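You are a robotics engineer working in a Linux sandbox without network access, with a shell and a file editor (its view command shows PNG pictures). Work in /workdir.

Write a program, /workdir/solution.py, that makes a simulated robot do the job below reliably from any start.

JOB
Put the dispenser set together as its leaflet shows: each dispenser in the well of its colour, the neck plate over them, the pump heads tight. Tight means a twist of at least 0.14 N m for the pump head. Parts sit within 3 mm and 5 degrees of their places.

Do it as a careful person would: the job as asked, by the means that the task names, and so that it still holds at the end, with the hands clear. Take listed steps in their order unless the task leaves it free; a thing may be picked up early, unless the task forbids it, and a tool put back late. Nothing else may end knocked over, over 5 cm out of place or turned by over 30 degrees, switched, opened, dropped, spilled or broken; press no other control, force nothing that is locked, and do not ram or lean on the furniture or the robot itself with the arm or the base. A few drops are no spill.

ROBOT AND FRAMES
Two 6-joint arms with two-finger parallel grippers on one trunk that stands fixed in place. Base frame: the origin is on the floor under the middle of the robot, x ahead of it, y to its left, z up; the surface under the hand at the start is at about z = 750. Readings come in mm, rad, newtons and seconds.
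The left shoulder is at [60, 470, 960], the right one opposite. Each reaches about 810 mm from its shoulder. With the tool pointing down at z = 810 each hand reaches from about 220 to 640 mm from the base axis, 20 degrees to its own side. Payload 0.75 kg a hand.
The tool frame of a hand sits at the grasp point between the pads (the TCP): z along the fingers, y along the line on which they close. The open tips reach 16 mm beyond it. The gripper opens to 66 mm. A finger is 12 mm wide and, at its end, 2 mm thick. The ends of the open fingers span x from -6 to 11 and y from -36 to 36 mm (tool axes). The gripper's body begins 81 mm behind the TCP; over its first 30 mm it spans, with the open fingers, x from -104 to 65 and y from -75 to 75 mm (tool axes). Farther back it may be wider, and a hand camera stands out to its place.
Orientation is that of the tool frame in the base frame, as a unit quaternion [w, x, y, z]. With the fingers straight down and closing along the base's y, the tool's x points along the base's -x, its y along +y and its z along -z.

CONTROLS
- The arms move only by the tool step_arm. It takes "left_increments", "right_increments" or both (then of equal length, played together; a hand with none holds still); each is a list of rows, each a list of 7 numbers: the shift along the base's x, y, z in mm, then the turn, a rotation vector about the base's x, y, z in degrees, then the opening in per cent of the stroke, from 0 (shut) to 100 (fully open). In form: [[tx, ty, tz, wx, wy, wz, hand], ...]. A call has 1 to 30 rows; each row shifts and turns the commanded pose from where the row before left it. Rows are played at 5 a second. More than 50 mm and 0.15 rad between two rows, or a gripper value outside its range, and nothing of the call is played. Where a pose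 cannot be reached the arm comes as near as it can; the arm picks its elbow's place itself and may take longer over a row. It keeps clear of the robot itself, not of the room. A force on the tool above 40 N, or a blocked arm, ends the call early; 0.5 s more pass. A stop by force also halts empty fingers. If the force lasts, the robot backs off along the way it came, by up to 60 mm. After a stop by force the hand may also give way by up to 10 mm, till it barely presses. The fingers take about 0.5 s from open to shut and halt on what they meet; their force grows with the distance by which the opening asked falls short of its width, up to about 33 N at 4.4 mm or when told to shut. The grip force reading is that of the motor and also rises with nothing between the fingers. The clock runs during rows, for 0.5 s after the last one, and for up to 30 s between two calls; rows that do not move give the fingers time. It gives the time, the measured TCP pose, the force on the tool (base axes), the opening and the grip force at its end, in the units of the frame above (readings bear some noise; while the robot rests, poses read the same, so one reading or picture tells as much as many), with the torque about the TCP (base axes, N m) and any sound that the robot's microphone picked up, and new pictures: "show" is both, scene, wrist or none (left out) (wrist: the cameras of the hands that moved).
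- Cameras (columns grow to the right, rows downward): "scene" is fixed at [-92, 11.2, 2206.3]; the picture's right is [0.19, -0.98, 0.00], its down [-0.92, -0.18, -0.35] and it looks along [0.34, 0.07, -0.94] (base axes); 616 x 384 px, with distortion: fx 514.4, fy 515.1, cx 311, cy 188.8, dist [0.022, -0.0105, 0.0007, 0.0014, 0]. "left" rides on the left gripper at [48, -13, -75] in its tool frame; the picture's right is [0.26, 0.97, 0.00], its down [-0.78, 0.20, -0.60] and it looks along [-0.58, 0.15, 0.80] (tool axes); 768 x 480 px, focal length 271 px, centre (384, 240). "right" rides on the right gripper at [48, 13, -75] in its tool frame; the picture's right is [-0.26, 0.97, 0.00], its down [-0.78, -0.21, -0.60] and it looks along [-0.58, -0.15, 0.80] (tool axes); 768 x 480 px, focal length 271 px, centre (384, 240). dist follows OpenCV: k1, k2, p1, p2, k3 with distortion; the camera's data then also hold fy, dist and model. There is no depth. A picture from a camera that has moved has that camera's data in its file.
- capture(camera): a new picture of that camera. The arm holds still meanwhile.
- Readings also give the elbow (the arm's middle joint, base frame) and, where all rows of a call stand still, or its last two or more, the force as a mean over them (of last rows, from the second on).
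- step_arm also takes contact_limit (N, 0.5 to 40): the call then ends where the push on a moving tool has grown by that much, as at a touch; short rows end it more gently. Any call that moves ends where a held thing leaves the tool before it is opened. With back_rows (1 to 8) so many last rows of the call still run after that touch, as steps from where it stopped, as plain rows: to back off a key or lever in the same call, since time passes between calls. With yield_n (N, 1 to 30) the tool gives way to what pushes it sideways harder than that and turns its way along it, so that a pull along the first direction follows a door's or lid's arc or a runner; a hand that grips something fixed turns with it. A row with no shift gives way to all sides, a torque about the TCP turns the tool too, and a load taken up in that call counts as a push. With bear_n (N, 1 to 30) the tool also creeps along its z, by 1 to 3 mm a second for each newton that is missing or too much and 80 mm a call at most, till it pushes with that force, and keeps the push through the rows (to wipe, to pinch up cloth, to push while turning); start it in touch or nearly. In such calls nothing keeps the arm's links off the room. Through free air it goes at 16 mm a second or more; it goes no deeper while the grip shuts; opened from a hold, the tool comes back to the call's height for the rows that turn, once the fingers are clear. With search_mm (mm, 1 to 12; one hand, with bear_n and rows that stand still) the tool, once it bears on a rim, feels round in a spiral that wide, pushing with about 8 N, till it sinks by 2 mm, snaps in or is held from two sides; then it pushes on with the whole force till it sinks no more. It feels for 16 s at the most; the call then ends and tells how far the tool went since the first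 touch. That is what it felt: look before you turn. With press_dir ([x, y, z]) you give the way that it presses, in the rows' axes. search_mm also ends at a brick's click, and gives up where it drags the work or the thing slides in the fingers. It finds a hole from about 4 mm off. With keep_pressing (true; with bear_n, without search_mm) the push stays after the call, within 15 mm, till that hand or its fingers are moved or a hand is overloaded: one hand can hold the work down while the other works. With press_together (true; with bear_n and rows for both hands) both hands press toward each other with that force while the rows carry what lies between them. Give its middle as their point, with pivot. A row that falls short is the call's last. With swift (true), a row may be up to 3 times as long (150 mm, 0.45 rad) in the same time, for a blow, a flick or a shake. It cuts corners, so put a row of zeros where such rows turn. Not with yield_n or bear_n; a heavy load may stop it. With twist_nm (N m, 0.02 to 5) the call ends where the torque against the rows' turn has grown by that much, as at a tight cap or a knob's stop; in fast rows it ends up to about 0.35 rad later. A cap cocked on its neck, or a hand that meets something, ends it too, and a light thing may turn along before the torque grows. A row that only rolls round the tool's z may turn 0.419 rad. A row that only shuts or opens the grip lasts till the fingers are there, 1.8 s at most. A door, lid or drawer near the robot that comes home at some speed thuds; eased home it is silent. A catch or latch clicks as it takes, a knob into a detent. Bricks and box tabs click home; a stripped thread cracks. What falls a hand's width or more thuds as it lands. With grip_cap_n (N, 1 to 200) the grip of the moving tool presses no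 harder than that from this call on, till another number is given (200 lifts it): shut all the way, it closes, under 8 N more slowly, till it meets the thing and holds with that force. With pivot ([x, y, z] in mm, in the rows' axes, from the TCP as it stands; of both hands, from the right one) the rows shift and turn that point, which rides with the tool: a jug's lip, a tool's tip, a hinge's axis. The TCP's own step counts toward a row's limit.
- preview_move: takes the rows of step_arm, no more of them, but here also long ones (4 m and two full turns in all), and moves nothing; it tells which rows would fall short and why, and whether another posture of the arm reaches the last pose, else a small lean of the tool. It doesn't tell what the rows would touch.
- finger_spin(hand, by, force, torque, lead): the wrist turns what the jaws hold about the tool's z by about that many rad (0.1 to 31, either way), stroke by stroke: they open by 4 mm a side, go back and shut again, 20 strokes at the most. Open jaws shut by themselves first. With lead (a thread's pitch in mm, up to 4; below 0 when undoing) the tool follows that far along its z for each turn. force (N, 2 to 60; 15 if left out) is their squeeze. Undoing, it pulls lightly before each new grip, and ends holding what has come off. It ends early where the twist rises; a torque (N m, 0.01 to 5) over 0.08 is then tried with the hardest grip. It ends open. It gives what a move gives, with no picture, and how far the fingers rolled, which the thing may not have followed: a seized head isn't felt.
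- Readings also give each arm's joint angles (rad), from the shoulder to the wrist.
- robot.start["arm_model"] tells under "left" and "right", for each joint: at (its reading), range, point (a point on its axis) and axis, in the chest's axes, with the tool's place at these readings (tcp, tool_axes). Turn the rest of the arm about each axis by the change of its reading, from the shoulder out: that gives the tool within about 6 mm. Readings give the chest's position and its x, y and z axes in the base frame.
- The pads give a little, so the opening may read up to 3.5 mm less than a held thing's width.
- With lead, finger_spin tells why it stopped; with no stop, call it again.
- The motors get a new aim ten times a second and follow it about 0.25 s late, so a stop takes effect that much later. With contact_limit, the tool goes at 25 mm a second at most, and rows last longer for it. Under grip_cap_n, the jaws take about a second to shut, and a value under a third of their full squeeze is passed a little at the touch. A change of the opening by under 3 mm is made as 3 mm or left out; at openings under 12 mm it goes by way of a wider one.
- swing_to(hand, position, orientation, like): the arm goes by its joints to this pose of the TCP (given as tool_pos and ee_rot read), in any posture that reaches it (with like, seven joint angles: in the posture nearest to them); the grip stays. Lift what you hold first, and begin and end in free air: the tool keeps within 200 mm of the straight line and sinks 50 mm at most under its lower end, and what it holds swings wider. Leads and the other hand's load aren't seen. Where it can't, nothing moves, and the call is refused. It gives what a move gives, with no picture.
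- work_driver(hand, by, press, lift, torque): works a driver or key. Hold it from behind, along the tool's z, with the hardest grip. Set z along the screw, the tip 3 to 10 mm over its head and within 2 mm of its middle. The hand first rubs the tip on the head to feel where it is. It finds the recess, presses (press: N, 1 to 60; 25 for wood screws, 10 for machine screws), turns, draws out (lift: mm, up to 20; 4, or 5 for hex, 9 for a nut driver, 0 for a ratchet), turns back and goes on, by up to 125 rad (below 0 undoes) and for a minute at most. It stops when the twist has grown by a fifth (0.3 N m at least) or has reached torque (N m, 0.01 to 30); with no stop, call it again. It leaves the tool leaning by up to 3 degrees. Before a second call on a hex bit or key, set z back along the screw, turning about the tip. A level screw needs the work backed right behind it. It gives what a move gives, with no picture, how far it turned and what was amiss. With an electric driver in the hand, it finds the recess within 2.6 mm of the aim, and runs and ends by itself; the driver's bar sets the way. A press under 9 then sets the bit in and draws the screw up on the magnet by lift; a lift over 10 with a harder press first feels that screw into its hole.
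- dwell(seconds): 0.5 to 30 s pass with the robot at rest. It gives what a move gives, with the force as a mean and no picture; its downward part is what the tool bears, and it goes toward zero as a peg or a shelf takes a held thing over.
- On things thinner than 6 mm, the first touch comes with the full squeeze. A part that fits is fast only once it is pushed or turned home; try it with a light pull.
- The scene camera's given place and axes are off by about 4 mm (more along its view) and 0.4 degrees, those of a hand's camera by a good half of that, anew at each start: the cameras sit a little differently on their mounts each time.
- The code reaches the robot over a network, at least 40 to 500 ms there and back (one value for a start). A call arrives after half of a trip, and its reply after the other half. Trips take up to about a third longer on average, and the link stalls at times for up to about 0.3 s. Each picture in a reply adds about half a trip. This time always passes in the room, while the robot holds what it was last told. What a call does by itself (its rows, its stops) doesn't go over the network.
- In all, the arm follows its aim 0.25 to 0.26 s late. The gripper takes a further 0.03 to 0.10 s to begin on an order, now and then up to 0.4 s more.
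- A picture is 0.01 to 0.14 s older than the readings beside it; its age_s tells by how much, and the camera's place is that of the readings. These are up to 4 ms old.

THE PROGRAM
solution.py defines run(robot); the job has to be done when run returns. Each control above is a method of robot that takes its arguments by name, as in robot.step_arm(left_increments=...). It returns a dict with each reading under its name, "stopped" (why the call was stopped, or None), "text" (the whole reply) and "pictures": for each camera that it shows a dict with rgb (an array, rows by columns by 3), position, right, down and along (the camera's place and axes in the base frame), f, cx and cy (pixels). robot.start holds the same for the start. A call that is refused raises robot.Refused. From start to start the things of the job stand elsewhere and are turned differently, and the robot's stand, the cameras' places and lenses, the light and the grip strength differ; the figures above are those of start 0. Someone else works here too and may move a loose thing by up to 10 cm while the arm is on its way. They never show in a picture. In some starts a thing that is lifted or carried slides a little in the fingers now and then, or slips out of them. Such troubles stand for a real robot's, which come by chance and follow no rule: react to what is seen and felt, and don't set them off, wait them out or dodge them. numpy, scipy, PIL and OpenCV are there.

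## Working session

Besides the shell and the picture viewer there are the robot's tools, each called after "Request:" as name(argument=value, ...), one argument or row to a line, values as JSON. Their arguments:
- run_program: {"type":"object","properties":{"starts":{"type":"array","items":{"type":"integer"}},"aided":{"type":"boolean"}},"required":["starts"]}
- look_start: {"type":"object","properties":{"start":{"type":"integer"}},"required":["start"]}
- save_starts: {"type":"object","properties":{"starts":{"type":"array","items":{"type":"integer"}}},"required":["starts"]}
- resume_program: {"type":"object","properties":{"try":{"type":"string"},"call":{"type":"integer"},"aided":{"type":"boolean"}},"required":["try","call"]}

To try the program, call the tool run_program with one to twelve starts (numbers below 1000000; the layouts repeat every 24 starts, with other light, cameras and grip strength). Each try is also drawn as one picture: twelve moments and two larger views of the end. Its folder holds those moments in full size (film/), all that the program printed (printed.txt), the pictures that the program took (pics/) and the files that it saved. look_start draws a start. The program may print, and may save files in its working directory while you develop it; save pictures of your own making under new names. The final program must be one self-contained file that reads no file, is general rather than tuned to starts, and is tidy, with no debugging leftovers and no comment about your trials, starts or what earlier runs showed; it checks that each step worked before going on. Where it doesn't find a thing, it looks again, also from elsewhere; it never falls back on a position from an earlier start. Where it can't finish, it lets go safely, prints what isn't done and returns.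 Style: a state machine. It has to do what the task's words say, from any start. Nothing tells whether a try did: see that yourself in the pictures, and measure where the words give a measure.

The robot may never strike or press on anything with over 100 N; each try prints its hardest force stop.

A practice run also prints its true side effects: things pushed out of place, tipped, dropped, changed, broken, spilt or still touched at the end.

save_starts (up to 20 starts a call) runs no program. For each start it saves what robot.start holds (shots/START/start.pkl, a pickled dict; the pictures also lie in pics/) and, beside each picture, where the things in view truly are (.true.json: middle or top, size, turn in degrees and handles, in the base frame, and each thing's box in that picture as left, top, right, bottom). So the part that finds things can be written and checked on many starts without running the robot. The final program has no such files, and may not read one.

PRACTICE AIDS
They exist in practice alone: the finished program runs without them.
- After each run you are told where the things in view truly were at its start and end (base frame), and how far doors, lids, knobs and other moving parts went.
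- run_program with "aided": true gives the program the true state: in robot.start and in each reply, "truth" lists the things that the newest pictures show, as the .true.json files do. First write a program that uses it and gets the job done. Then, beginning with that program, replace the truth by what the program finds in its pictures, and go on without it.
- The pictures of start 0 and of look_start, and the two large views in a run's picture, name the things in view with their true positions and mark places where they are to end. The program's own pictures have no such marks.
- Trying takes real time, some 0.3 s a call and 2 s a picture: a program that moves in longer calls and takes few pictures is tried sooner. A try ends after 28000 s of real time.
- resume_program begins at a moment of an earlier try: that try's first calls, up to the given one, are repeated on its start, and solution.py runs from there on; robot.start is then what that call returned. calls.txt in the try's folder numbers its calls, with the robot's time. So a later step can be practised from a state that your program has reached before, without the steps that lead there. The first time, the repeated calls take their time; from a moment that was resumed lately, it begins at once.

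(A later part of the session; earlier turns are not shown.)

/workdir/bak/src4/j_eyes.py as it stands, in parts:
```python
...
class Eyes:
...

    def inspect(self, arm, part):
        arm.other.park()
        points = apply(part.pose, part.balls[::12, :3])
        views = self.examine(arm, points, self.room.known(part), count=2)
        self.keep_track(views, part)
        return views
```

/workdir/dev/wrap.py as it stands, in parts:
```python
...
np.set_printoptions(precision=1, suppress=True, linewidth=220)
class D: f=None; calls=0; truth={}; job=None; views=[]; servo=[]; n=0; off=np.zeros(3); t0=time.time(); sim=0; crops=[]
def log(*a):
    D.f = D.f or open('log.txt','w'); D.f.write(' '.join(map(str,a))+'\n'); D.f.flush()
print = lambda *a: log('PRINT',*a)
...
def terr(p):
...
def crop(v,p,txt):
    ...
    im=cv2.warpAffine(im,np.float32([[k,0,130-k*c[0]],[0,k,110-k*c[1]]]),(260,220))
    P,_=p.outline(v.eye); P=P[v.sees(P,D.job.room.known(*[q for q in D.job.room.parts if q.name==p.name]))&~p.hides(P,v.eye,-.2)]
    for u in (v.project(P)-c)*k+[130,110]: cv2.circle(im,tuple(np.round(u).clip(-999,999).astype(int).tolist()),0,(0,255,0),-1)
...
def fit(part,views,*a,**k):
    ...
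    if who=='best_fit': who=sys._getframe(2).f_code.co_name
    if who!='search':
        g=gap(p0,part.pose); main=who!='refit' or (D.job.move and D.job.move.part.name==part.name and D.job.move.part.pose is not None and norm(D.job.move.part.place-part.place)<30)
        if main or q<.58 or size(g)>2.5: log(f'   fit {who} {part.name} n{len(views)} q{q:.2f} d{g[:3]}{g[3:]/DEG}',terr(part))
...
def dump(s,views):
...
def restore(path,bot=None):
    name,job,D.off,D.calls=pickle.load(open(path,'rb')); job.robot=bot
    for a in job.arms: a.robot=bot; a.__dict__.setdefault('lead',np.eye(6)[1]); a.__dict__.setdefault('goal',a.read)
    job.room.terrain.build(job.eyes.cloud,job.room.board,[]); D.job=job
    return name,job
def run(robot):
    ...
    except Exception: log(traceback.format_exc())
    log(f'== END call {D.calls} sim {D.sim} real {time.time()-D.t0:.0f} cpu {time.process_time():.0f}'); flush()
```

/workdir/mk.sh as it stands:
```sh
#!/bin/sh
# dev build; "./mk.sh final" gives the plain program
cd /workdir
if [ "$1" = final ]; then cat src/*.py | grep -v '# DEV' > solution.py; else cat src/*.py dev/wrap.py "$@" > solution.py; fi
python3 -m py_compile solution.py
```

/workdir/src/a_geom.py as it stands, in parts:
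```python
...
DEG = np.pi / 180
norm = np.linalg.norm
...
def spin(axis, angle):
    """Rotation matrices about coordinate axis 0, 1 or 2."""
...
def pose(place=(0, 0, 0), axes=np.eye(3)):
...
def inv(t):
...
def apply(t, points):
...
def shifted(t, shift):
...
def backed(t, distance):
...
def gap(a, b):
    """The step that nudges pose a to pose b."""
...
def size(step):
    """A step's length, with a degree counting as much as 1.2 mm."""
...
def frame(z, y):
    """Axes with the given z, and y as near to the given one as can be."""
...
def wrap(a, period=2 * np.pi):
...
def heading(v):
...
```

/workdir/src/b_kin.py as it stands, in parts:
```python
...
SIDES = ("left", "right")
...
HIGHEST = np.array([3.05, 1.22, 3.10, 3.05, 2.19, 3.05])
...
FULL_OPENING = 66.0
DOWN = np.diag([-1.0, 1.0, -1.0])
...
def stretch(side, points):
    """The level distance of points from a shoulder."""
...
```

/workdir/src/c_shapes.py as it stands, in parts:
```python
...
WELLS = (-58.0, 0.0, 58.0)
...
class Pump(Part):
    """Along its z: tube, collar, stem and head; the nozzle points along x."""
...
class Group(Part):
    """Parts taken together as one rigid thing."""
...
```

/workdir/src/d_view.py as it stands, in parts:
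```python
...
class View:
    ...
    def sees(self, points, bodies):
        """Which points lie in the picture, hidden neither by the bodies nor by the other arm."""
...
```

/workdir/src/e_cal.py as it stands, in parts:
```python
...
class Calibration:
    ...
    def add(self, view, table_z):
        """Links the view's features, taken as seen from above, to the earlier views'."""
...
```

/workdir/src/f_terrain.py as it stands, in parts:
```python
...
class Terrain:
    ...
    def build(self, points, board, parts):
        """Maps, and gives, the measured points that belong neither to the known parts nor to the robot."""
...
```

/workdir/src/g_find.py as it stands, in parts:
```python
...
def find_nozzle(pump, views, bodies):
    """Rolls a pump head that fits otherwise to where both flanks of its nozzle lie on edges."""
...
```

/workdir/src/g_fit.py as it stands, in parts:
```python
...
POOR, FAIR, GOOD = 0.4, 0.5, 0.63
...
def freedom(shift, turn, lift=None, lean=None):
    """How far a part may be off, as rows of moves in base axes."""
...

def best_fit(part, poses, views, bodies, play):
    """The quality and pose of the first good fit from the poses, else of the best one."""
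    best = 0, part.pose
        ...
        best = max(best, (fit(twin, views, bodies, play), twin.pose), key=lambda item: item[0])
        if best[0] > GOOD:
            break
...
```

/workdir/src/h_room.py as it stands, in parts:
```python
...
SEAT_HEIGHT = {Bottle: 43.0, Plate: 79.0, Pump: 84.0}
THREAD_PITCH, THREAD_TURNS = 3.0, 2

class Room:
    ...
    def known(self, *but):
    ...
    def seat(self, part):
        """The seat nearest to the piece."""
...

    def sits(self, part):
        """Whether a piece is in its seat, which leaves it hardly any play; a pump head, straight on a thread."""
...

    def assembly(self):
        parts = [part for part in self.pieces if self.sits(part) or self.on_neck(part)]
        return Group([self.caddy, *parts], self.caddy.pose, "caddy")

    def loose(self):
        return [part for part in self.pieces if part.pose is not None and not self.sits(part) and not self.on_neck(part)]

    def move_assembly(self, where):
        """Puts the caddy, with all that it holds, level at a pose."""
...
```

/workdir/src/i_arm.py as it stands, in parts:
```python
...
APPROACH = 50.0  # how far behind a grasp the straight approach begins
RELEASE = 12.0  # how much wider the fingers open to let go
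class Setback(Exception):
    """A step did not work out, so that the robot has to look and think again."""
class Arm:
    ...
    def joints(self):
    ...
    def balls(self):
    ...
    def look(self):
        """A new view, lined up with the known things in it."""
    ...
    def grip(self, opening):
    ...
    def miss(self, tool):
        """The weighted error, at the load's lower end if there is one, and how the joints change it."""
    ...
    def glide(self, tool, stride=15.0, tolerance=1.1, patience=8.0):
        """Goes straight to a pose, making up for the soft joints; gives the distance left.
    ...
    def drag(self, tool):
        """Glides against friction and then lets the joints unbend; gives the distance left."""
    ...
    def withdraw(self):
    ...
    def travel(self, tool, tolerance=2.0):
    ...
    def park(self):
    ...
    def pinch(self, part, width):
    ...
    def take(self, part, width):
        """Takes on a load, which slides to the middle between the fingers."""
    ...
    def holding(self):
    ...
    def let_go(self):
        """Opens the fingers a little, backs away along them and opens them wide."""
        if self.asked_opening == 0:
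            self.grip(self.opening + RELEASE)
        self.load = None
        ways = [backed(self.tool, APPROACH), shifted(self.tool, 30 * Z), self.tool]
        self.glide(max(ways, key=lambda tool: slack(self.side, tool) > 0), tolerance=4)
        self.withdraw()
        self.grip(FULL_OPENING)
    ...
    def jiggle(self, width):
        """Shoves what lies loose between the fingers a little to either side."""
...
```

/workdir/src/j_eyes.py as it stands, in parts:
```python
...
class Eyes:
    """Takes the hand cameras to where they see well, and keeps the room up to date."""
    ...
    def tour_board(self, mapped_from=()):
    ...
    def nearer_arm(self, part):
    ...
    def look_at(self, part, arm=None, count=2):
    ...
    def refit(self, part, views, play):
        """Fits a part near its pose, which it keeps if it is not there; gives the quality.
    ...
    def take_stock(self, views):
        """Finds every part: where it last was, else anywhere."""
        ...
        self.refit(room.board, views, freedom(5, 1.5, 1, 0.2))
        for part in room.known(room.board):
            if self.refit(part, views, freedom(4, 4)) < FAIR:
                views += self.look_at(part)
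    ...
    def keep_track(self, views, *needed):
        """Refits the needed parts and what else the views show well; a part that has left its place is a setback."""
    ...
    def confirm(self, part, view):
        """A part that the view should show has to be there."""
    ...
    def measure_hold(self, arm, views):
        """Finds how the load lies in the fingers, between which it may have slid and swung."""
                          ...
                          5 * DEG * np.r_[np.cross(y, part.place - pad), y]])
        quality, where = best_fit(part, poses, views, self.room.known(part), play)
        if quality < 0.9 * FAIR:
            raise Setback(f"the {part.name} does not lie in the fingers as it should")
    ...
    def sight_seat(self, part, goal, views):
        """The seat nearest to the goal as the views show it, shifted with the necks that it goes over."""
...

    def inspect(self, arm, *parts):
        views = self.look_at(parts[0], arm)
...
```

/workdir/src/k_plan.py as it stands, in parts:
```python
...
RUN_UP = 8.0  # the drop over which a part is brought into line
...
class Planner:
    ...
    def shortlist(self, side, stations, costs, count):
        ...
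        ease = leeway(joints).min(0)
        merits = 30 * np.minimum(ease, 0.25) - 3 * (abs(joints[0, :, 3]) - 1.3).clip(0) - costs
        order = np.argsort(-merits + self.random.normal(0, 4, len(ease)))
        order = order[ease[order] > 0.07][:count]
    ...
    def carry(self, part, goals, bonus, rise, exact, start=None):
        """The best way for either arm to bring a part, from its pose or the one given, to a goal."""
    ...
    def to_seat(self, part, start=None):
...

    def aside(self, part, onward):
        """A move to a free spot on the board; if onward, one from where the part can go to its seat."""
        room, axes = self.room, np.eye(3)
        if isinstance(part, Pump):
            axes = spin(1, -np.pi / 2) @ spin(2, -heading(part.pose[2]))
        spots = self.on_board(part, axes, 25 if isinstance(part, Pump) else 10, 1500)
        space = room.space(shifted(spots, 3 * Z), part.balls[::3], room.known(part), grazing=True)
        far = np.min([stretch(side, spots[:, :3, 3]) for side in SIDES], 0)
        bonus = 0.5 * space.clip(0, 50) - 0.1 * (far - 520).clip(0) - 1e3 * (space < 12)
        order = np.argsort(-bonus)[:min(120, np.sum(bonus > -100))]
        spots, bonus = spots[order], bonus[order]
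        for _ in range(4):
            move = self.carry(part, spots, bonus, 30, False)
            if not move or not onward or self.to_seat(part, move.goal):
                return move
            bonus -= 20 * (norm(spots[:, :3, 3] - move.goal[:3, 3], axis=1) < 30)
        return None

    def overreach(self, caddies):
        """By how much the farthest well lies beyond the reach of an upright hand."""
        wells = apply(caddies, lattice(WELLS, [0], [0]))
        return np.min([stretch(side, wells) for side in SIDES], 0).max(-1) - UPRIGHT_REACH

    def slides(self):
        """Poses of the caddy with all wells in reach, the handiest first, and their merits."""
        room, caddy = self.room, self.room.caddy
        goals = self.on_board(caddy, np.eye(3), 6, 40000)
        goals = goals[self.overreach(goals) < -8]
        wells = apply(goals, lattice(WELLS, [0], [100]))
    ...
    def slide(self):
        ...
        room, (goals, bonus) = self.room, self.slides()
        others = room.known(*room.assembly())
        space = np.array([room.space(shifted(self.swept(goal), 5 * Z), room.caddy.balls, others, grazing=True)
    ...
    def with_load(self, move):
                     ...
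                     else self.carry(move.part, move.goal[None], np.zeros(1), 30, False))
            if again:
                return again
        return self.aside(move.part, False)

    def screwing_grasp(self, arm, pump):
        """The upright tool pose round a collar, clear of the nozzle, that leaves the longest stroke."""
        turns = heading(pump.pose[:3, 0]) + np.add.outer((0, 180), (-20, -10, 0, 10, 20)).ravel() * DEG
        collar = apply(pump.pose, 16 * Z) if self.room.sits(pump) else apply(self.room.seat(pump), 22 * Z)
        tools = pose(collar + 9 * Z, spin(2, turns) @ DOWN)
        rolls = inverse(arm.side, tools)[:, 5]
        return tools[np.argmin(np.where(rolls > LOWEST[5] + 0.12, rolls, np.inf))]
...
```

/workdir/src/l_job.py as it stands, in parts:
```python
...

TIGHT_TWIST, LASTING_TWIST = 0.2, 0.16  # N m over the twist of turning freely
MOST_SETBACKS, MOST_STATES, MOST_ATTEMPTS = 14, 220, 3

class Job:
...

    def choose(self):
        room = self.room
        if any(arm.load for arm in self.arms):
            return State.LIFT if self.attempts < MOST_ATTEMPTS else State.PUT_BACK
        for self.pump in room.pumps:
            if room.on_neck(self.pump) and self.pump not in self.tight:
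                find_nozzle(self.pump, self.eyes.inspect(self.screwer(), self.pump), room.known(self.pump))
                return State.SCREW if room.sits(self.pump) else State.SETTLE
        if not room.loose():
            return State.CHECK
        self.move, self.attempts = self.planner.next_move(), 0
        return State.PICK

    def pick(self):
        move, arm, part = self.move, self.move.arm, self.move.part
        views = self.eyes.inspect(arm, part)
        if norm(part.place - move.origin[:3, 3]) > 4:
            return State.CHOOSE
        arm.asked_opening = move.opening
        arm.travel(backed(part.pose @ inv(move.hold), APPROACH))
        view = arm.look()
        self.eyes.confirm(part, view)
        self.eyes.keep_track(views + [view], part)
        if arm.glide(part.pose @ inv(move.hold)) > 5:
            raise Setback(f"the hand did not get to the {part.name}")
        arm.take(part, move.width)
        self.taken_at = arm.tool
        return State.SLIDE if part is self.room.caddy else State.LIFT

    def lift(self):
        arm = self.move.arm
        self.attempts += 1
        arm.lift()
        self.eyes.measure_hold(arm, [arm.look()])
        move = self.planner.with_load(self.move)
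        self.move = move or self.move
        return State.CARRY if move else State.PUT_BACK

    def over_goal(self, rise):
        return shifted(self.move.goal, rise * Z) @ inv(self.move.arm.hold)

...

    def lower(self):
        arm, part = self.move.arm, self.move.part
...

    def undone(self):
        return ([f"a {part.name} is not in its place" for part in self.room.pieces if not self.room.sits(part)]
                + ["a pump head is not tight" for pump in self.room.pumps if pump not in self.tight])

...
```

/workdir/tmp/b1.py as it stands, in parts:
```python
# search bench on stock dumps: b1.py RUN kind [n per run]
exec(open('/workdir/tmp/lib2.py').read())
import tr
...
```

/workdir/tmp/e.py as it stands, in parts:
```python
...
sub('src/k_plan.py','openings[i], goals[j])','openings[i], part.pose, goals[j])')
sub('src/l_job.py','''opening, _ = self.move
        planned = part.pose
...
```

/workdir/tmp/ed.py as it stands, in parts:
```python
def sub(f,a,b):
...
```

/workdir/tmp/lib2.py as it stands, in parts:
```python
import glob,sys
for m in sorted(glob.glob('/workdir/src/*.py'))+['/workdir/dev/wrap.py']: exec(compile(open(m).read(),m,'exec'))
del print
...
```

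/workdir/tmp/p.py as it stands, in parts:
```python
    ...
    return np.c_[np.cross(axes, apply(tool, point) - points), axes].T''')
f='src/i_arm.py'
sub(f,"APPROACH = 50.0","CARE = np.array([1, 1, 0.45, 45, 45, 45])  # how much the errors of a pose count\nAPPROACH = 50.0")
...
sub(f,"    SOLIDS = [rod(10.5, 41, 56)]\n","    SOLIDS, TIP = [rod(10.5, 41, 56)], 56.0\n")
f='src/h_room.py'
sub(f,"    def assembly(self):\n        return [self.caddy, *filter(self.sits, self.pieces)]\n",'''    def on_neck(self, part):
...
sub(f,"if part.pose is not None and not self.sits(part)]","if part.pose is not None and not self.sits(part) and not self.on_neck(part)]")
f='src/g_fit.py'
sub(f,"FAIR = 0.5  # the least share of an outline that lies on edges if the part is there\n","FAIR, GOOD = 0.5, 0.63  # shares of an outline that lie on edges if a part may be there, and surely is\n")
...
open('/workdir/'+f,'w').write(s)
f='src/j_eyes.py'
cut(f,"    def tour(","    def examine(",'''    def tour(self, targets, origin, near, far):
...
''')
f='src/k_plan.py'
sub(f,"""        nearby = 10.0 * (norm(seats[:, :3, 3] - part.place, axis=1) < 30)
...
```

```bash
cd /workdir && cat src/d_view.py src/f_terrain.py; cat tmp/st.py tmp/seg.sh tmp/ed.py tmp/tr.py; ls tmp; ls runs | tail -15
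```

```text
# ---------------------------------------------------------------- pictures


class View:
    """A hand camera's picture, with where it was taken and what was in the way."""

    def __init__(self, side, picture, read, opening, screens, calibration):
        self.side, self.read, self.screens = side, read, screens
        self.rgb, self.f = picture["rgb"], picture["f"]
        self.centre = np.array([picture["cx"], picture["cy"]]) - 0.5
        axes = Rotation.from_matrix(np.c_[picture["right"], picture["down"], picture["along"]])
        self.mount = inv(read) @ pose(picture["position"], axes.as_matrix())
        self.locate(calibration)
        self.clear = np.ones(self.rgb.shape[:2], np.uint8)
        for sign in (1, -1):
            finger = self.project(apply(self.tool, finger_points(sign, opening, FINGER[:, 0])))
            cv2.fillConvexPoly(self.clear, cv2.convexHull(finger.astype(np.int32)), 0)
        self.clear = cv2.erode(self.clear, np.ones((25, 25)))
        self.clear[:4] = self.clear[-4:] = self.clear[:, :4] = self.clear[:, -4:] = 0

    def locate(self, calibration, bias=np.eye(4)):
        self.tool = bias @ calibration.true_tool(self.side, self.read)
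        self.camera = self.tool @ calibration.true_mount(self.side, self.mount)
        self.eye = self.camera[:3, 3]

    def project(self, points):
        local = (points - self.eye) @ self.camera[:3, :3]
        return local[..., :2] / np.maximum(local[..., 2:], 3) * self.f + self.centre

    @staticmethod
    def pick(image, pixels, blend=cv2.INTER_LINEAR):
        """The image's values at an array of pixels; zero outside."""
        flat = pixels.reshape(-1, 2).astype(np.float32)
        sheet = np.pad(flat, ((0, 512 - len(flat) % 512), (0, 0))).reshape(-1, 512, 2)
        values = cv2.remap(image, sheet, None, blend).reshape(-1, *image.shape[2:])
        return np.float32(values[:len(flat)]).reshape(pixels.shape[:-1] + image.shape[2:])

    def shows(self, pixels):
        return self.pick(self.clear, pixels, cv2.INTER_NEAREST) > 0

    def sees(self, points, bodies):
        """Which points lie in the picture, hidden neither by the bodies nor by the other arm."""
        seen = self.shows(self.project(points))
        if seen.any():
            middle = points.mean(0)
            way, radius = unit(self.eye - middle), norm(points - middle, axis=1).max()
            for body in [*bodies, *self.screens]:
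                if norm(np.cross(body.place - middle, way)) < radius + norm(body.extent):
                    seen[seen] = ~body.hides(points[seen], self.eye, 1.0 if body in self.screens else -1.0)
        return seen

    def tint(self, name):
        """An image, from 0 to 1, of how well each pixel shows a tint; the fingers set the white balance."""
        fingers = np.median(self.rgb[::8, ::8][self.clear[::8, ::8] == 0], 0) + 8
        red, green, blue = cv2.split(np.log((cv2.boxFilter(self.rgb, cv2.CV_32F, (3, 3)) + 8) / np.float32(fingers)))
        u, v = red - green, blue - green
        if name == "black":
            hollow = cv2.morphologyEx(red, cv2.MORPH_BLACKHAT, np.ones((61, 61)))
            return np.clip(np.minimum((hollow - 0.25) / 0.3, (0.26 - np.hypot(u, v)) / 0.1), 0, 1)
        if name == "white":
            ridge = cv2.morphologyEx(blue, cv2.MORPH_TOPHAT, np.ones((13, 13)))
            return cv2.dilate(np.clip((ridge - 0.15) / 0.25, 0, 1), np.ones((3, 3)))
        image = np.clip({"teal": (-u - 0.12 - np.maximum(v, 0)) / 0.15,
                         "orange": np.minimum(-v - 0.5, 3 * (u - 0.28)) / 0.2,
                         "purple": (np.minimum(v, 2.5 * u) - 0.08) / 0.12,
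                         "brown": np.minimum(u - 0.05, 1.9 * u + v) / 0.06,
                         "grey": (0.2 - np.hypot(u, 0.7 * v)) / 0.1}[name], 0, 1)
        if name in COLOURS:
            for outline in cv2.findContours(np.uint8(image > 0.5), cv2.RETR_EXTERNAL, cv2.CHAIN_APPROX_SIMPLE)[0]:
                if len(outline) > 20:
                    cv2.fillConvexPoly(image, cv2.convexHull(outline), 1)
        return image

    def sample(self, points):
        pixels = self.project(points)
        return self.pick(self.rgb, pixels), self.shows(pixels)


# ----------------------------------------------------------------- terrain


class Terrain:
    """The table with whatever else stands on it, as a height map measured by stereo."""

    CORNER, CELL, SHAPE = np.array([100.0, -717.0, TABLE_Z]), 6.0, (140, 240, 64)

    def __init__(self):
        self.field = None

    def distance(self, points):
        if self.field is None:
            return points[..., 2] - (TABLE_Z + 270)
        cells = np.clip(np.rint((points - self.CORNER) / self.CELL).astype(int), 0, np.array(self.SHAPE) - 1)
        return self.field[cells[..., 0], cells[..., 1], cells[..., 2]]

    @staticmethod
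    def stereo(view, neighbours):
        """Points of the room where the view's texture matches both neighbours'."""
        def texture(v):
            grey = np.log(v.rgb.mean(2, np.float32) + 12)
            return cv2.GaussianBlur(grey, (0, 0), 1) - cv2.GaussianBlur(grey, (0, 0), 4)

        def window(image):
            return cv2.blur(image, (5, 5))

        pixels = np.indices(view.clear.shape, np.float32)[::-1, ::2, ::2].transpose(1, 2, 0)
        rays = np.dstack([(pixels - view.centre) / view.f, np.ones(pixels.shape[:2])]) @ view.camera[:3, :3].T
        rays /= np.maximum(-rays[..., 2:], 0.05)
        drops = 1 / np.linspace(1 / 1500, 1 / 110, 100)
        mine, matches = texture(view)[::2, ::2], np.ones((len(drops), *rays.shape[:2]), np.float32)
        energy = window(mine ** 2)
        for other in neighbours:
            whole = texture(other) * other.clear
            origin, ways = (np.float32(v @ other.camera[:3, :3]) for v in (view.eye - other.eye, rays))
            for drop, match in zip(drops.tolist(), matches):
                local = origin + drop * ways
                there = local[..., :2] * (other.f / np.maximum(local[..., 2:], 3)) + np.float32(other.centre)
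                theirs = cv2.remap(whole, there, None, cv2.INTER_LINEAR)
                likeness = window(mine * theirs) / np.sqrt((energy + 3e-5) * (window(theirs ** 2) + 3e-5))
                np.minimum(match, likeness, out=match)
        best = matches.argmax(0)
        rival = np.where(abs(np.arange(len(drops))[:, None, None] - best) > 5, matches, 0).max(0)
        sure = (matches.max(0) > np.maximum(0.75, rival + 0.05)) & (view.clear[::2, ::2] > 0)
        sure = cv2.filterSpeckles(np.where(sure, best, -9).astype(np.int16), -9, 30, 1)[0] >= 0
        return (view.eye + rays * drops[best][..., None])[sure]

    def build(self, points, board, parts):
        """Maps, and gives, the measured points that belong neither to the known parts nor to the robot."""
        foreign = (abs(apply(inv(board.pose), points))[:, :2] > board.extent[:2] + 8).any(1)
        foreign &= points[:, 2] > TABLE_Z + 18
        for body in [PLATFORM, *parts]:
            foreign &= body.distance(points) > 22
        edges = [corner + self.CELL * (np.arange(count + 1) - 0.5)
                 for corner, count in zip(self.CORNER, self.SHAPE)]
        counts = np.histogramdd(points[foreign], edges)[0]
        overhead = np.cumsum(counts[..., ::-1], 2)[..., ::-1]
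        solid = (overhead >= 2) & (ndimage.uniform_filter(overhead, (3, 3, 1)) >= 1.5)
        solid[:, :10] = solid[:, -10:] = True
        self.field = self.CELL * ndimage.distance_transform_edt(~solid).astype(np.float32)
        return points[foreign]


import glob,sys,re,itertools
for r in sorted(glob.glob(f'/workdir/runs/{sys.argv[1]}*')):
    out=[];call=0
    for l in open(r+'/log.txt'):
        m=re.search(r'== (\w+) call (\d+)',l)
        if m:
            call=m[2]
            if m[1] in('screw','settle','put_back','slide'): out.append((m[1],call))
            if m[1]=='END': end=l.strip()[7:]
        elif l.startswith('  plan'): w=l.split(); out.append((w[2][0]+':'+w[3][:3],call))
        elif 'PRINT' in l: out.append(('!'+l.split('PRINT ')[1].strip().replace('the ','').replace(' dispenser','')[:56].split('; ')[0],call))
        elif 'Error' in l: out.append(('!'+l.strip()[:90],call))
        elif 'STOP' in l:
            t=re.sub(r'hardest press.*','',l.split('STOP ')[1]).strip().split(' ',1)
            if t[1]!='None': out.append(('#'+t[1].replace('None ','')[:50],t[0]))
    S=[]
    for k,g in itertools.groupby(out,key=lambda o:o[0]):
        g=list(g); S.append((f'[{k}@{g[0][1]}]' if k[0] in '!#' else k)+(f'x{len(g)}' if len(g)>1 else ''))
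    print(r.split('start')[1],end,'\n  ',' '.join(S)[:int(sys.argv[2]) if len(sys.argv)>2 else 520])
#!/bin/sh
# seg.sh RUN CALL [nstates] : log lines from the state entered at CALL; repeated fits -> best only
awk -v c="$2" -v n="${3:-1}" '$1=="==" {if(on&&$4!=c&&++k>=n) exit; if($4==c&&!on) on=1} on' /workdir/runs/$1/log.txt | grep -v "None hardest" | python3 -c "
import sys,re,itertools
for k,g in itertools.groupby(sys.stdin,key=lambda l:l.split(' q0')[0] if l.startswith('   fit') else l):
    g=list(g)
    if len(g)>3 and k.startswith('   fit'): g=[max(g,key=lambda l:l.split(' q0')[1][:3]).rstrip()+f' x{len(g)}']
    for l in g: print(re.sub(' +',' ',l.rstrip()).replace(' dispenser','')[:150])
"
def sub(f,a,b):
    f='/workdir/'+f; s=open(f).read(); assert s.count(a)==1,(f,a,s.count(a)); open(f,'w').write(s.replace(a,b))
def cut(f,a,b,new):
    f='/workdir/'+f; s=open(f).read(); i=s.index(a); j=s.index(b,i+1) if b else len(s); open(f,'w').write(s[:i]+new+s[j:])
import json,pickle
def truth(s):
    th={}
    for c in ['scene','left','right']:
        for t in json.load(open(f'/workdir/shots/{s}/pics/000_{c}.true.json'))['things']:
            th[(t['name'],tuple(t.get('centre',[0])))]=t
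    return [th[k] for k in sorted(th)]
short={'body lotion dispenser':'pur','shampoo dispenser':'tea','shower gel dispenser':'ora','dispenser caddy':'CAD','neck plate':'PL','pump head':'p','work board':'B'}
if __name__=='__main__':
  import sys
  for s in map(int,sys.argv[1:]):
    print(s,' | '.join(f"{short[t['name']]} {int(t['centre'][0])},{int(t['centre'][1])},{int(t['centre'][2])} y{int(t['yaw'])}"+(f" t{t['tilt']}" if t['tilt'] else '') for t in truth(s) if t['name'] in short))
A.npy
DUMP
Gr.pkl
RESUME
a1.py
a2.py
a3.py
a4.py
a5.py
a6.py
a7.py
a8.py
a9.py
b1.py
c26.png
c35.png
caltest.py
ct2.py
dims.py
e.py
e1.py
e1b.py
e2.py
ed.py
err18.pkl
ext.py
fit.py
found24.pkl
found26.pkl
found29.pkl
found30.pkl
found32.pkl
found35.pkl
id.py
lib.py
lib2.py
m.jpg
m.png
m2.png
m2.py
mask_left.png
mask_right.png
meas.py
mont.py
mount.py
o1
o1.txt
o2
p.py
pick.py
qs.py
reg.npy
sc0.png
sc1.png
sc2.png
sc3.png
seg.sh
sfm.py
st.py
sv.py
sv2.py
sv3.py
tr.py
x.py
y.py
024_start29
025_start29
026_start29
027_start48
027_start49
027_start50
027_start51
027_start52
027_start53
027_start54
027_start55
027_start56
027_start57
027_start58
027_start59
```

```bash
cd /workdir && grep -hE '^( -?[0-9]+)+ ' runs/027_start5[0-9]/log.txt | sed 's/   glide.*//; s/  STOP.*//' | cut -c1-110 | head -40
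```

```text
 3 4 4 6 3 1 0 6 3 3 4 4 2 5 -0
 4 3 7 5 0 3 4 4 2 3 6 4 -1 1 0 6 -2
 -0 -3 5 4 5 4 2 1 5 1 4 5 4 6 6 5 3
 6 2 2 5 2 3 2 4 3 7 6 6 5 4 2 3 -6
 4 8 25 20
 -0 9 3 4 1 4 7 5 4 1 -4
 4 3 5 6 6 4 7 5 9 6 8 6 7 4 3 3 -7
 3 2 5 3 4 3 5 5 23 10 29 24
 7 3 2 1 1 4 8 8 1 5 2 7 6 5 7 0
 5 1 8 3 2 5 3 5 6 6 2 3 -1
 7 2 -3 1 5 6 4 25 13
 24 28 28
 16 10 22 19 58 52
 2 5 5 9 4 5 8 8 4 8 7 -2
 4 5 1 6 3 1 2 6 2 5 3 1 -1 5 1 2 -2
 4 8 1 8 1 5 4 25 21
 -3 1 8 8 8 -1 8 9 6 2 3 1 6 5 -4
 6 1 4 2 4 4 3 -1 6 7 8 3 5 5 9 6 -3
 6 3 7 16 23 27 22
 -2 1 -2 -2 9 6 5 6 6 7 2 5 3 6 4 0
 8 2 6 6 4 5 8 4 5 6 5 5 1 5 -1 7 -3
 -0 6 1 22 24 15
 41 42
```

```bash
cd /workdir && python3 tmp/st.py 027 330; python3 tmp/tr.py 6 8 10 11 20 22
```

```text
48 call 584 sim 1181.9 real 1708 cpu 146 
   [#the left upper arm leant on something, up to 26 N@7] [#stopped in row 3 (left hand): the arm was blocked @9] [!SURVEY: left arm was stopped: stopped in row 3 (left han@0] [#the left upper arm leant on something, up to 29 N @12] l:pur r:pur [!LOWER: purple did not go down into its place@201] l:ora [!LOWER: orange did not go dow
49 call 1172 sim 2827.2 real 3038 cpu 256 
   l:pur l:orax3 l:tea r:nec l:pum r:cad slide [!SLIDE: set did not slide all way@484] r:cad slide [!SLIDE: set did not slide all way@566] r:cad slide [!SLIDE: set did not slide all way@645] r:cad slide [!SLIDE: set did not slide all way@723] r:cad slide [!SLIDE: set did not slide all way@794] r:cad slide [!SLIDE: set did not slide
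50 call 906 sim 2083.7 real 2621 cpu 208 
   l:pur [!LOWER: purple did not go down into its place@140] l:ora l:tea [!LOWER: teal did not go down into its place@315]x2 l:nec r:pum screw [!SCREW: hand did not get to pump head's collar@610] screw [!SCREW: fingers did not close on pump head@705] [!LOOK_AGAIN: a caddy was not found@754]x4 [!Not done: a teal is not in its place@
51 call 1037 sim 2845.1 real 3088 cpu 204 
   l:pur l:ora l:tea [!LIFT: teal does not lie in fingers as it should@246]x3 put_back [#stopped in row 3 (left hand): the held thing left @370] [!PUT_BACK: left arm was stopped: stopped in row 3 (left h@364] l:tea l:nec [!PICK: neck plate is not where it was@477] l:nec [!PICK: neck plate has been moved@528] l:nec [!PICK: neck plat
52 call 554 sim 1369.0 real 1805 cpu 163 
   l:pur [!LOWER: purple did not go down into its place@137] l:ora l:tea [!LOWER: teal did not go down into its place@318] [#stopped in row 13 (left hand): the held thing left@379] [!CARRY: left arm was stopped: stopped in row 13 (left han@377] [!LOOK_AGAIN: a teal was not found@387]x4 [!Not done: a teal is not in its place@553]
53 call 1291 sim 2754.3 real 3437 cpu 196 
   l:pur l:ora [!LOWER: orange did not go down into its place@199] l:tea [!LOWER: teal did not go down into its place@326] l:pum r:nec l:pum screw r:pum screw r:pum l:pum screw [!SCREW: hand did not get to pump head's collar@1003] screw [!CHECK: a neck plate is not in its place@1158] screwx2 [!The set is put together.@1277]
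54 call 626 sim 1924.8 real 1973 cpu 183 
   l:pur [!LOWER: purple did not go down into its place@140] l:ora [!CHOOSE: no part can be moved safely@278]x2 [!LOOK_AGAIN: a teal was not found@321]x2 [!CHOOSE: no part can be moved safely@435]x6 [!Not done: a teal is not in its place@625]
55 call 1690 sim 3675.2 real 4743 cpu 283 
   l:pur [!LOWER: purple did not go down into its place@143] l:ora [!LOWER: orange did not go down into its place@272] l:tea l:nec l:cadx2 slide [!SLIDE: set did not slide all way@490] l:cad slide [!SLIDE: set did not slide all way@570] l:cad [!PICK: no free way for arm@629] l:cad slide [!SLIDE: set did not slide all way@702] l:cad
56 call 784 sim 2220.6 real 2521 cpu 189 
   [#the left upper arm leant on something, up to 28 N@5] [#stopped in row 3 (left hand): the arm was blocked @7] [!SURVEY: left arm was stopped: stopped in row 3 (left han@0] [#the left upper arm leant on something, up to 27 N @10] r:pur l:tea [!LOWER: teal did not go down into its place@200]x2 [!LOWER: teal met something over its
57 call 1127 sim 3062.1 real 3561 cpu 224 
   l:tea l:ora l:pur l:pum l:nec [!PICK: neck plate is not where it was@330] l:nec [!LOWER: neck plate does not lie in fingers as it should@407] [!LIFT: neck plate does not lie in fingers as it should@444]x2 put_back l:nec [!LOWER: neck plate does not lie in fingers as it should@617]x2 [!LIFT: neck plate does not lie in fingers as 
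58 call 826 sim 2059.9 real 2529 cpu 176 
   [!SURVEY: a neck plate was not found@0] [!LOOK_AGAIN: a neck plate was not found@121] l:pur [!PICK: purple is not where it was@201] l:pur [!LOWER: purple did not go down into its place@286]x3 put_back l:pur [!LOWER: purple did not go down into its place@554]x2 l:ora [!LOWER: caddy is not where it was@737] [!CHOOSE: no part can b
59 call 790 sim 2259.6 real 2398 cpu 192 
   l:pur l:ora [!LOWER: orange did not go down into its place@190] [!CHOOSE: no part can be moved safely@285]x14 [!Not done: a teal is not in its place@789]
6 pur 500,277,814 y84 | CAD 447,50,779 y-90 | PL 350,39,762 y-90 | p 273,-129,770 y141 t90 | p 365,88,770 y89 t90 | p 439,-91,770 y65 t90 | tea 587,147,772 y-43 t90 | ora 329,205,814 y71 | B 402,50,785 y-90
8 pur 359,151,814 y148 | CAD 430,-44,779 y-91 | PL 306,1,762 y100 | p 330,-266,814 y169 t1 | p 369,-66,770 y-3 t90 | p 381,-201,774 y61 t99 | tea 437,89,814 y93 | ora 567,59,772 y-44 t90 | B 385,-43,785 y-91
10 pur 405,317,814 y82 | CAD 407,159,779 y33 | PL 407,-43,762 y-14 | p 274,-51,769 y-142 t99 | p 320,12,770 y-161 t90 | p 432,-172,765 y-97 t95 | tea 588,289,772 y-88 t90 | ora 296,349,814 y78 | B 402,100,785 y-90
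11 pur 341,215,814 y28 | CAD 397,0,779 y-90 | PL 249,-7,762 y89 | p 286,-272,763 y-109 t92 | p 290,60,770 y86 t90 | p 341,-144,770 y118 t90 | tea 537,54,772 y-6 t90 | ora 456,214,814 y43 | B 352,0,785 y-90
20 pur 487,134,814 y122 | CAD 491,-12,779 y-89 | PL 323,-51,761 y98 t13 | p 408,11,770 y-174 t90 | p 427,-242,813 y-124 t6 | p 445,-136,773 y-32 t95 | tea 622,144,772 y84 t90 | ora 379,103,814 y-61 | B 446,-12,785 y-89
22 pur 309,259,814 y151 | CAD 397,100,779 y-90 | PL 248,99,762 y-108 | p 252,90,782 y-35 t98 | p 424,-173,761 y-104 t83 | p 444,-52,770 y-105 t90 | tea 345,345,814 y147 | ora 537,249,772 y111 t90 | B 352,100,785 y-90
```

```bash
cd /workdir && cat > tmp/x.py <<'EOF'
import sys; sys.path.insert(0,'/workdir/tmp')
from ed import *
f='src/k_plan.py'
sub(f,"room.known(*room.assembly())","room.known(*room.assembly().parts)")
sub(f,"""        merits = 30 * np.minimum(ease, 0.25) - 3 * (abs(joints[0, :, 3]) - 1.3).clip(0) - costs
""","""        merits = (30 * np.minimum(ease, 0.25) - 3 * (abs(joints[0, :, 3]) - 1.3).clip(0)
                  - 12 * (0.95 - joints[0, :, 2]).clip(0) - costs)
""")
cut(f,"    def aside(self","    def overreach",'''    def aside(self, part, onward):
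        """A move to a free spot on the board; if onward, one from where the part can go to its seat."""
        roll, attitudes = heading(part.pose[2]), [np.eye(3)]
        if isinstance(part, Pump):
            attitudes = [spin(1, -np.pi / 2) @ spin(2, -roll)]
        elif isinstance(part, Bottle) and part.pose[2, 2] < 0.8:
            attitudes.append(spin(1, -np.pi / 2) @ spin(2, wrap(roll, np.pi / 2) - roll))
        for axes in attitudes:
            spots, bonus = self.free_spots(part, axes)
            for _ in range(4):
                move = self.carry(part, spots, bonus, 30, False)
                if not move:
                    break
                if not onward or self.to_seat(part, move.goal):
                    return move
                bonus -= 20 * (norm(spots[:, :3, 3] - move.goal[:3, 3], axis=1) < 30)
        return None

    def free_spots(self, part, axes):
        """Poses on the board with room round them, and their merits; a lying part's top should face the robot."""
        spots = self.on_board(part, axes, 25 if isinstance(part, Pump) else 10, 2500)
        space = self.room.space(shifted(spots, 3 * Z), part.balls[::3], self.room.known(part), grazing=True)
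        far = np.min([stretch(side, spots[:, :3, 3]) for side in SIDES], 0)
        bonus = 0.5 * space.clip(0, 50) - 0.1 * (far - 520).clip(0) - 4 * spots[:, 0, 2] - 1e3 * (space < 12)
        order = np.argsort(-bonus)[:min(150, np.sum(bonus > -100))]
        return spots[order], bonus[order]

''')
sub(f,"""        collar = apply(pump.pose, 16 * Z) if self.room.sits(pump) else apply(self.room.seat(pump), 22 * Z)
        tools = pose(collar + 9 * Z, spin(2, turns) @ DOWN)
""","""        collar = apply(self.room.seat(pump), (16 + np.clip(self.room.offset(pump)[2], -6, 6)) * Z)
        tools = pose(collar + 9 * Z, spin(2, turns) @ DOWN)
""")
f='src/h_room.py'
cut(f,"    def sits(self","    def assembly",'''    def offset(self, part):
        """The step from a piece's nearest seat to where it is; endless while either is unknown."""
        if part.pose is None or self.caddy.pose is None:
            return np.full(6, np.inf)
        return gap(self.seat(part), part.pose)

    def sits(self, part):
        """Whether a piece is in its seat, which leaves it hardly any play; a pump head, straight on a thread."""
        off = self.offset(part)
        if isinstance(part, Pump):
            return norm(off[:2]) < 4.5 and -12 < off[2] < 4 and norm(off[3:5]) < 6.5 * DEG
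        return norm(off[:2]) < 6 and abs(off[2]) < 5 and norm(off[3:]) < 6.5 * DEG

    def caught(self, part):
        """Whether a piece is so far into its seat that it can be let go; a pump head may be cocked on the rim."""
        off = self.offset(part)
        shift, turn = (10, norm(off[3:5]) / 25) if isinstance(part, Pump) else (2.5, norm(off[3:]) / 6)
        return self.sits(part) or (norm(off[:2]) < shift and -12 < off[2] < part.CAUGHT and turn < DEG)

    def on_neck(self, part):
        return isinstance(part, Pump) and self.caught(part)

    def well_under(self, pump):
        return round(apply(inv(self.caddy.pose), self.seat(pump)[:3, 3])[0])

    def covered(self):
        return self.bottles if self.sits(self.plate) else []

''')
sub(f,"""        parts = [part for part in self.pieces if self.sits(part) or self.on_neck(part)]
        return Group([self.caddy, *parts], self.caddy.pose, "caddy")
""","""        return Group(self.known(self.board, *self.loose()), self.caddy.pose, "caddy")
""")
sub(f,"""        return [part for part in self.pieces if part.pose is not None and not self.sits(part) and not self.on_neck(part)]
""","""        return [part for part in self.known(self.board, self.caddy, *self.covered())
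                if not self.sits(part) and not self.on_neck(part)]
""")
f='src/g_fit.py'
sub(f,"def best_fit(part, poses, views, bodies, play):","def best_fit(part, poses, views, bodies, play, enough=1.0):")
sub(f,'''"""The quality and pose of the first good fit from the poses, else of the best one."""''','''"""The quality and pose of the best fit from the poses, or of the first that is good enough."""''')
sub(f,"if best[0] > GOOD:","if best[0] > enough:")
f='src/j_eyes.py'
sub(f,"self.room.known(part), play)\n        if quality < 0.9","self.room.known(part), play, GOOD)\n        if quality < 0.9")
sub(f,"for part in room.known(room.board):\n            if self.refit","for part in room.known(room.board, *room.covered()):\n            if self.refit")
f='src/l_job.py'
cut(f,"TIGHT_TWIST, LASTING","MOST_SETBACKS","# Twists (N m) over that of turning freely that mean tight if felt once, twice and three times in a row.\nTIGHT_TWISTS = (0.28, 0.2, 0.16)\n")
cut(f,"    def choose(self","    def over_goal",'''    def choose(self):
        room = self.room
        self.tight &= {room.well_under(pump) for pump in room.pumps if room.on_neck(pump)}
        for self.pump in room.pumps:
            if room.on_neck(self.pump) and room.well_under(self.pump) not in self.tight:
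                self.eyes.inspect(self.eyes.nearer_arm(self.pump), self.pump)
                return State.SCREW if room.sits(self.pump) else State.SETTLE
        if not room.loose():
            return State.CHECK
        self.move, self.attempts = self.planner.next_move(), 0
        return State.PICK

    def grasp(self):
        """The move's grasp on the part as it is now known to lie; a pump head's roll makes no odds."""
        at = self.move.part.pose
        if isinstance(self.move.part, Pump):
            at = pose(at[:3, 3], frame(at[:3, 2], self.move.origin[:3, 1]))
        return at @ inv(self.move.hold)

    def pick(self):
        move, arm, part = self.move, self.move.arm, self.move.part
        views = self.eyes.inspect(arm, part)
        if size(gap(move.origin @ inv(move.hold), self.grasp())) > 5:
            self.setbacks += 0.2
            return State.CHOOSE
        arm.asked_opening = move.opening
        arm.travel(backed(self.grasp(), APPROACH))
        view = arm.look()
        self.eyes.confirm(part, view)
        self.eyes.keep_track(views + [view], part)
        if arm.glide(self.grasp()) > 5:
            raise Setback(f"the hand did not get to the {part.name}")
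        arm.take(part, move.width)
        self.taken_at = arm.tool
        return State.SLIDE if part is self.room.caddy else State.LIFT

    def lift(self):
        arm = self.move.arm
        self.attempts += 1
        arm.lift()
        self.eyes.measure_hold(arm, [arm.look()])
        move = self.attempts <= MOST_ATTEMPTS and self.planner.with_load(self.move)
        self.move = move or self.move
        return State.CARRY if move else State.PUT_BACK

''')
cut(f,"    def lower(self","    def undone",'''    def sight(self):
        """Measures the load and its seat with both cameras."""
        move, views = self.move, self.glance()
        self.eyes.measure_hold(move.arm, views)
        if move.seating:
            self.move = move._replace(goal=self.eyes.sight_seat(move.part, move.goal, views))

    def lower(self):
        """Lines the load up and lets it down; if it meets something on the way, it is lifted for a new try."""
        arm, part = self.move.arm, self.move.part
        for rise in self.stops():
            for _ in range(3):
                if arm.glide(self.over_goal(rise + RUN_UP), tolerance=2) > 8:
                    return State.LIFT
                self.sight()
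                if norm(arm.miss(self.over_goal(rise + RUN_UP))[0]) < 4:
                    break
            arm.glide(self.over_goal(rise), tolerance=0.9)
        if arm.glide(self.over_goal(2.5 if self.move.seating else 1.5), stride=8, tolerance=1.4) < 8:
            return State.RELEASE
        self.eyes.measure_hold(arm, self.glance())
        arrived = self.room.caught(part) or norm(part.place - self.move.goal[:3, 3]) < 6
        return State.RELEASE if arrived else State.LIFT

    def release(self):
        """Lets go; a piece that has caught on its seat's rim is first shoved to and fro."""
        room, arm, part, width = self.room, self.move.arm, self.move.part, self.move.width
        if self.move.seating:
            arm.grip(width + 6)
            arm.load = None
            for _ in range(3):
                if self.eyes.refit(part, self.glance(), freedom(2, 3, 4)) > FAIR and room.sits(part):
                    break
                arm.jiggle(width)
            arm.grip(width + RELEASE)
        arm.let_go()
        views = self.glance()
        if self.eyes.refit(part, views, freedom(4, 4)) > GOOD:
            self.eyes.keep_track(views)
        else:
            self.eyes.inspect(arm, part)
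        return State.CHOOSE

    def slide(self):
        arm, arm.load = self.move.arm, None
        if arm.drag(shifted(self.move.goal, Z) @ inv(arm.hold)) > 8:
            self.setbacks += 1
        self.room.move_assembly(shifted(arm.tool @ arm.hold, -Z))
        arm.let_go()
        self.eyes.inspect(arm, self.room.caddy)
        return State.CHOOSE

    def straddle_collar(self):
        arm = self.eyes.nearer_arm(self.pump)
        tool = self.planner.screwing_grasp(arm, self.pump)
        arm.asked_opening = Pump.COLLAR + 13
        arm.travel(backed(tool, 45))
        self.eyes.confirm(self.pump, arm.look())
        if arm.glide(tool, tolerance=0.9) > 5:
            raise Setback("the hand did not get to the pump head's collar")
        return arm

    def settle(self):
        """Shoves a cocked pump head to and fro, so that it drops onto its thread."""
        arm = self.straddle_collar()
        arm.grip(Pump.COLLAR + 6)
        arm.jiggle(Pump.COLLAR)
        arm.let_go()
        self.setbacks += 0.5
        return State.CHOOSE

    def stroke(self, twists):
        """Turns the pump head as far as the wrist goes; tells whether it has got tight."""
        pump, arm = self.pump, self.straddle_collar()
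        arm.pinch(pump, Pump.COLLAR)
        start, extra, tight = arm.joints[5], np.ones(1), False
        while not tight and arm.joints[5] < HIGHEST[5] - 0.2:
            twists.append(arm.roll(min(0.25 if extra[-1] < 0.08 else 0.1, HIGHEST[5] - 0.12 - arm.joints[5])))
            extra = np.r_[0, 0, twists] - np.clip(np.median(twists[:12]), 0, 0.06)
            tight = any(extra[-count:].min() > twist for count, twist in enumerate(TIGHT_TWISTS, 1))
        arm.roll(-0.02)
        turn = start - arm.joints[5]
        pump.pose = pump.pose @ pose(turn * THREAD_PITCH / (2 * np.pi) * Z, spin(2, turn))
        arm.let_go()
        return tight

    def screw(self):
        """Screws a pump head down till it is tight, and sees that it has sunk along its thread."""
        twists = []
        for _ in range(6):
            tight = self.stroke(twists)
            if tight or self.room.offset(self.pump)[2] < -THREAD_LENGTH - 1:
                self.eyes.inspect(self.eyes.nearer_arm(self.pump), self.pump)
            if not self.room.sits(self.pump):
                break
            if tight and self.room.offset(self.pump)[2] < -THREAD_LENGTH / 2:
                self.tight.add(self.room.well_under(self.pump))
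                return State.CHOOSE
        raise Setback("the pump head did not screw down tight")

    def check(self):
        room = self.room
        views = [view for arm in self.arms for view in self.eyes.look_at(room.plate, arm)]
        self.eyes.keep_track(views, room.caddy, room.plate, *room.pumps)
        if self.undone():
            raise Setback("; ".join(self.undone()))
        for arm in self.arms:
            arm.park()
        print("The dispenser set is put together.")
        return State.END

    def recover(self):
        """Brings the hands clear, and first a part that is being carried back to where it was."""
        for arm in self.arms:
            arm.claims = []
            if arm.holding() and arm.load in self.room.loose():
                return State.PUT_BACK
            if arm.asked_opening < FULL_OPENING:
                arm.let_go()
        return State.SURVEY if self.eyes.cloud is None else State.LOOK_AGAIN

    def look_again(self):
        self.room.unsure = True
        for arm in self.arms:
            arm.withdraw()
        self.eyes.take_stock(self.eyes.tour_board())
        return State.CHOOSE

    def put_back(self):
        arm = self.move.arm
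        arm.withdraw()
        arm.other.park()
        arm.travel(shifted(self.taken_at, 45 * Z))
        arm.glide(self.taken_at, stride=6, tolerance=1.5)
        arm.let_go()
        self.move.part.pose = self.move.origin
        self.setbacks += 0.5
        return State.LOOK_AGAIN

''')
sub(f,'''                + ["a pump head is not tight" for pump in self.room.pumps if pump not in self.tight])''','''                + ["a pump head is not tight"] * (len(WELLS) - len(self.tight)))''')
sub('src/h_room.py',"THREAD_PITCH, THREAD_TURNS = 3.0, 2","THREAD_PITCH, THREAD_LENGTH = 3.0, 6.0")
cut('src/j_eyes.py',"    def inspect(self",None,'''    def inspect(self, arm, part):
        """Takes a close look at a part that has to be where it was."""
        views = self.look_at(part, arm)
        self.keep_track(views, part)
        if isinstance(part, Pump):
            find_nozzle(part, views, self.room.known(part))
        return views


''')
EOF
python3 tmp/x.py; grep -n "THREAD_TURNS" src/*.py; sed -n '/def slide/,/return State/p' src/l_job.py | head -4
```

```text
    def slide(self):
        arm, arm.load = self.move.arm, None
        if arm.drag(shifted(self.move.goal, Z) @ inv(arm.hold)) > 8:
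            self.setbacks += 1
```

```bash
cd /workdir && cat > tmp/x.py <<'EOF'
import sys; sys.path.insert(0,'/workdir/tmp')
from ed import *
f='src/l_job.py'
sub(f,"        arm, arm.load = self.move.arm, None\n","        arm = self.move.arm\n        arm.load = None\n")
sub(f,"""            arm.claims = []
            if arm.holding() and arm.load in self.room.loose():
                return State.PUT_BACK
""","""            arm.claims = []
            if arm.load in self.room.loose():
                arm.grip(0)
                if arm.holding():
                    return State.PUT_BACK
                arm.load.pose = None
""")
sub('src/k_plan.py',"""            if again:
                return again
        return self.aside(move.part, False)
""","""            if again:
                break
        again = again or self.aside(move.part, False)
        return again and move._replace(goal=again.goal, seating=again.seating)
""")
sub('src/i_arm.py','''        if self.asked_opening == 0:
            self.grip(self.opening + RELEASE)
        self.load = None
''','''        self.load = None
        if self.asked_opening == 0:
            self.grip(self.opening + RELEASE)
''')
f='dev/wrap.py'
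sub(f,"""    if who!='search':
""","""    if who=='look':
        g=gap(p0,part.pose); D.reg.append((q,norm(g[:3]),norm(g[3:])/DEG))
        if q<.5 or norm(g[:3])>3: log(f'   reg q{q:.2f} d{g[:3]}{g[3:]/DEG} #{D.calls}')
    elif who!='appraise':
""")
sub(f,"crops=[]\n","crops=[]; reg=[]\n")
sub(f,"P=P[v.sees(P,D.job.room.known(*[q for q in D.job.room.parts if q.name==p.name]))","P=P[v.sees(P,D.job.room.known(*[q for q in D.job.room.parts if q.name==p.name],*getattr(p,'parts',[])))")
sub(f,"a.__dict__.setdefault('goal',a.read)\n","a.__dict__.setdefault('goal',a.read); a.__dict__.setdefault('bias',pose()); a.__dict__.setdefault('aimed',np.zeros(6))\n    job.room.__dict__.setdefault('surveyed',True)\n")
sub(f,"""    log(f'== END call""","""    if D.reg: log('reg',(np.percentile(D.reg,[10,50,90],axis=0).T*[[100],[1],[10]]).ravel())
    log(f'== END call""")
EOF
python3 tmp/x.py; cat > tmp/ks.py <<'EOF'
exec(open('/workdir/tmp/lib2.py').read())
D.f=open('/dev/null','w')
import pickle
def first(r):
    for f in snaps(r.split('/')[-1]):
        name,job,_,_=pickle.load(open(f,'rb'))
        if name=='choose': return f
for r in sorted(glob.glob(f'/workdir/runs/{sys.argv[1]}*')):
  if len(sys.argv)>3 and r.split('start')[1] not in sys.argv[3:]: continue
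  f=first(r)
  if not f: continue
  for seed in range(int(sys.argv[2])):
    job=restore(f)[1]; room,P=job.room,job.planner; P.random=np.random.default_rng(seed); out=[]; t=time.time()
    for k in range(18):
        if not room.loose(): break
        try: m=P.next_move()
        except Setback: out.append('STUCK '+room.loose()[0].name[:3]); break
        out.append(f"{m.arm.side[0]}:{m.part.name[:3]}{'' if m.seating else '>' if m.goal[2,2]>.5 else '_'}{m.merit:.0f}{'!' if P.margin<1 else ''}")
        if m.part is room.caddy: room.move_assembly(m.goal)
        else: m.part.pose=m.goal
    print(r.split('start')[1],f'{time.time()-t:.0f}s',' '.join(out),flush=True)
EOF
./mk.sh && python3 tmp/ks.py 027 1
```

```text
50 7s r:pum13 l:pum_59 l:pum42
53 15s l:pum_72 l:pum43 STUCK pum
55 19s r:pum_72 l:pum45 r:pum_67 l:pum44
```

```bash
cd /workdir && cat > tmp/mkjobs.py <<'EOF'
exec(open('/workdir/tmp/lib2.py').read())
D.f=open('/dev/null','w')
from tr import truth
os.makedirs('/workdir/tmp/jobs',exist_ok=True)
Eyes.look_at=lambda s,p,arm=None,count=2:(print('   look_at',p.name),[])[1]
os.path.exists=lambda p:False
for r in sorted(glob.glob(f'/workdir/runs/{sys.argv[1]}*')):
    s=int(r.split('start')[1]); run=r.split('/')[-1]
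    job=restore(snaps(run)[-1])[1]; t=time.time()
    V,cloud,P=stockviews(sorted(glob.glob(r+'/stock*.pkl'),key=lambda f:int(f.split('stock')[1][:-4]))[0])
    room=job.room
    for p in room.parts: p.pose=None
    room.board.pose=P[0]; job.eyes.cloud=cloud; room.terrain.build(cloud,room.board,[])
    for a in job.arms: a.load=None
    D.truth={}; D.off=np.zeros(3)
    for th in truth(s%24): D.truth.setdefault(th['name'],[]).append(th)
    try: job.eyes.take_stock(V)
    except Setback as e: print(s,e); continue
    errs=[np.abs(np.array(terr(p).split('[')[1].split(']')[0].split(),float)).max() for p in room.parts]
    print(s,f'{time.time()-t:.0f}s',np.array(errs),flush=True)
    room.terrain.field=None; job.robot=None
    pickle.dump(('choose',job,D.off,0),open(f'/workdir/tmp/jobs/{s%24}.pkl','wb'))
EOF
python3 - <<'EOF'
s=open('/workdir/tmp/ks.py').read()
i=s.index('def first'); j=s.index('  for seed')
s=s[:i]+"for r in sys.argv[2:] or range(24):\n  f=f'/workdir/tmp/jobs/{r}.pkl'\n  if not os.path.exists(f): continue\n"+s[j:].replace("sys.argv[2]","sys.argv[1]").replace("r.split('start')[1]","r")
open('/workdir/tmp/ks.py','w').write(s)
EOF
python3 tmp/mkjobs.py 027
```

```text
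48 23s [1.2 0.  0.5 0.4 0.4 0.1 0.7 1.4 1.1]
49 24s [0.9 0.  1.2 0.4 1.  0.6 1.4 0.9 1.1]
50 41s [1.6 0.  0.6 0.5 1.4 1.3 1.2 1.2 2.1]
51 22s [1.1 0.  2.5 1.2 2.7 1.  5.6 1.9 1.6]
52 24s [1.2 0.  2.9 1.7 2.4 1.7 1.5 1.1 1.5]
53 27s [1.4 0.  0.5 0.6 0.7 0.7 3.2 0.6 0.9]
54 30s [0.6 0.  0.5 0.2 0.5 0.8 8.3 0.7 1.1]
55 30s [0.5 0.  1.7 2.6 0.6 0.7 2.9 2.4 1. ]
56 30s [0.6 0.  1.7 1.2 1.8 0.6 0.9 0.7 0.8]
57 31s [0.9 0.  0.9 0.3 0.1 0.5 0.5 1.1 0.6]
58 44s [1.2 0.  3.5 2.7 1.9 2.9 1.8 3.1 4.9]
59 36s [0.7 0.  1.5 2.7 2.6 1.7 1.  5.5 3. ]
```

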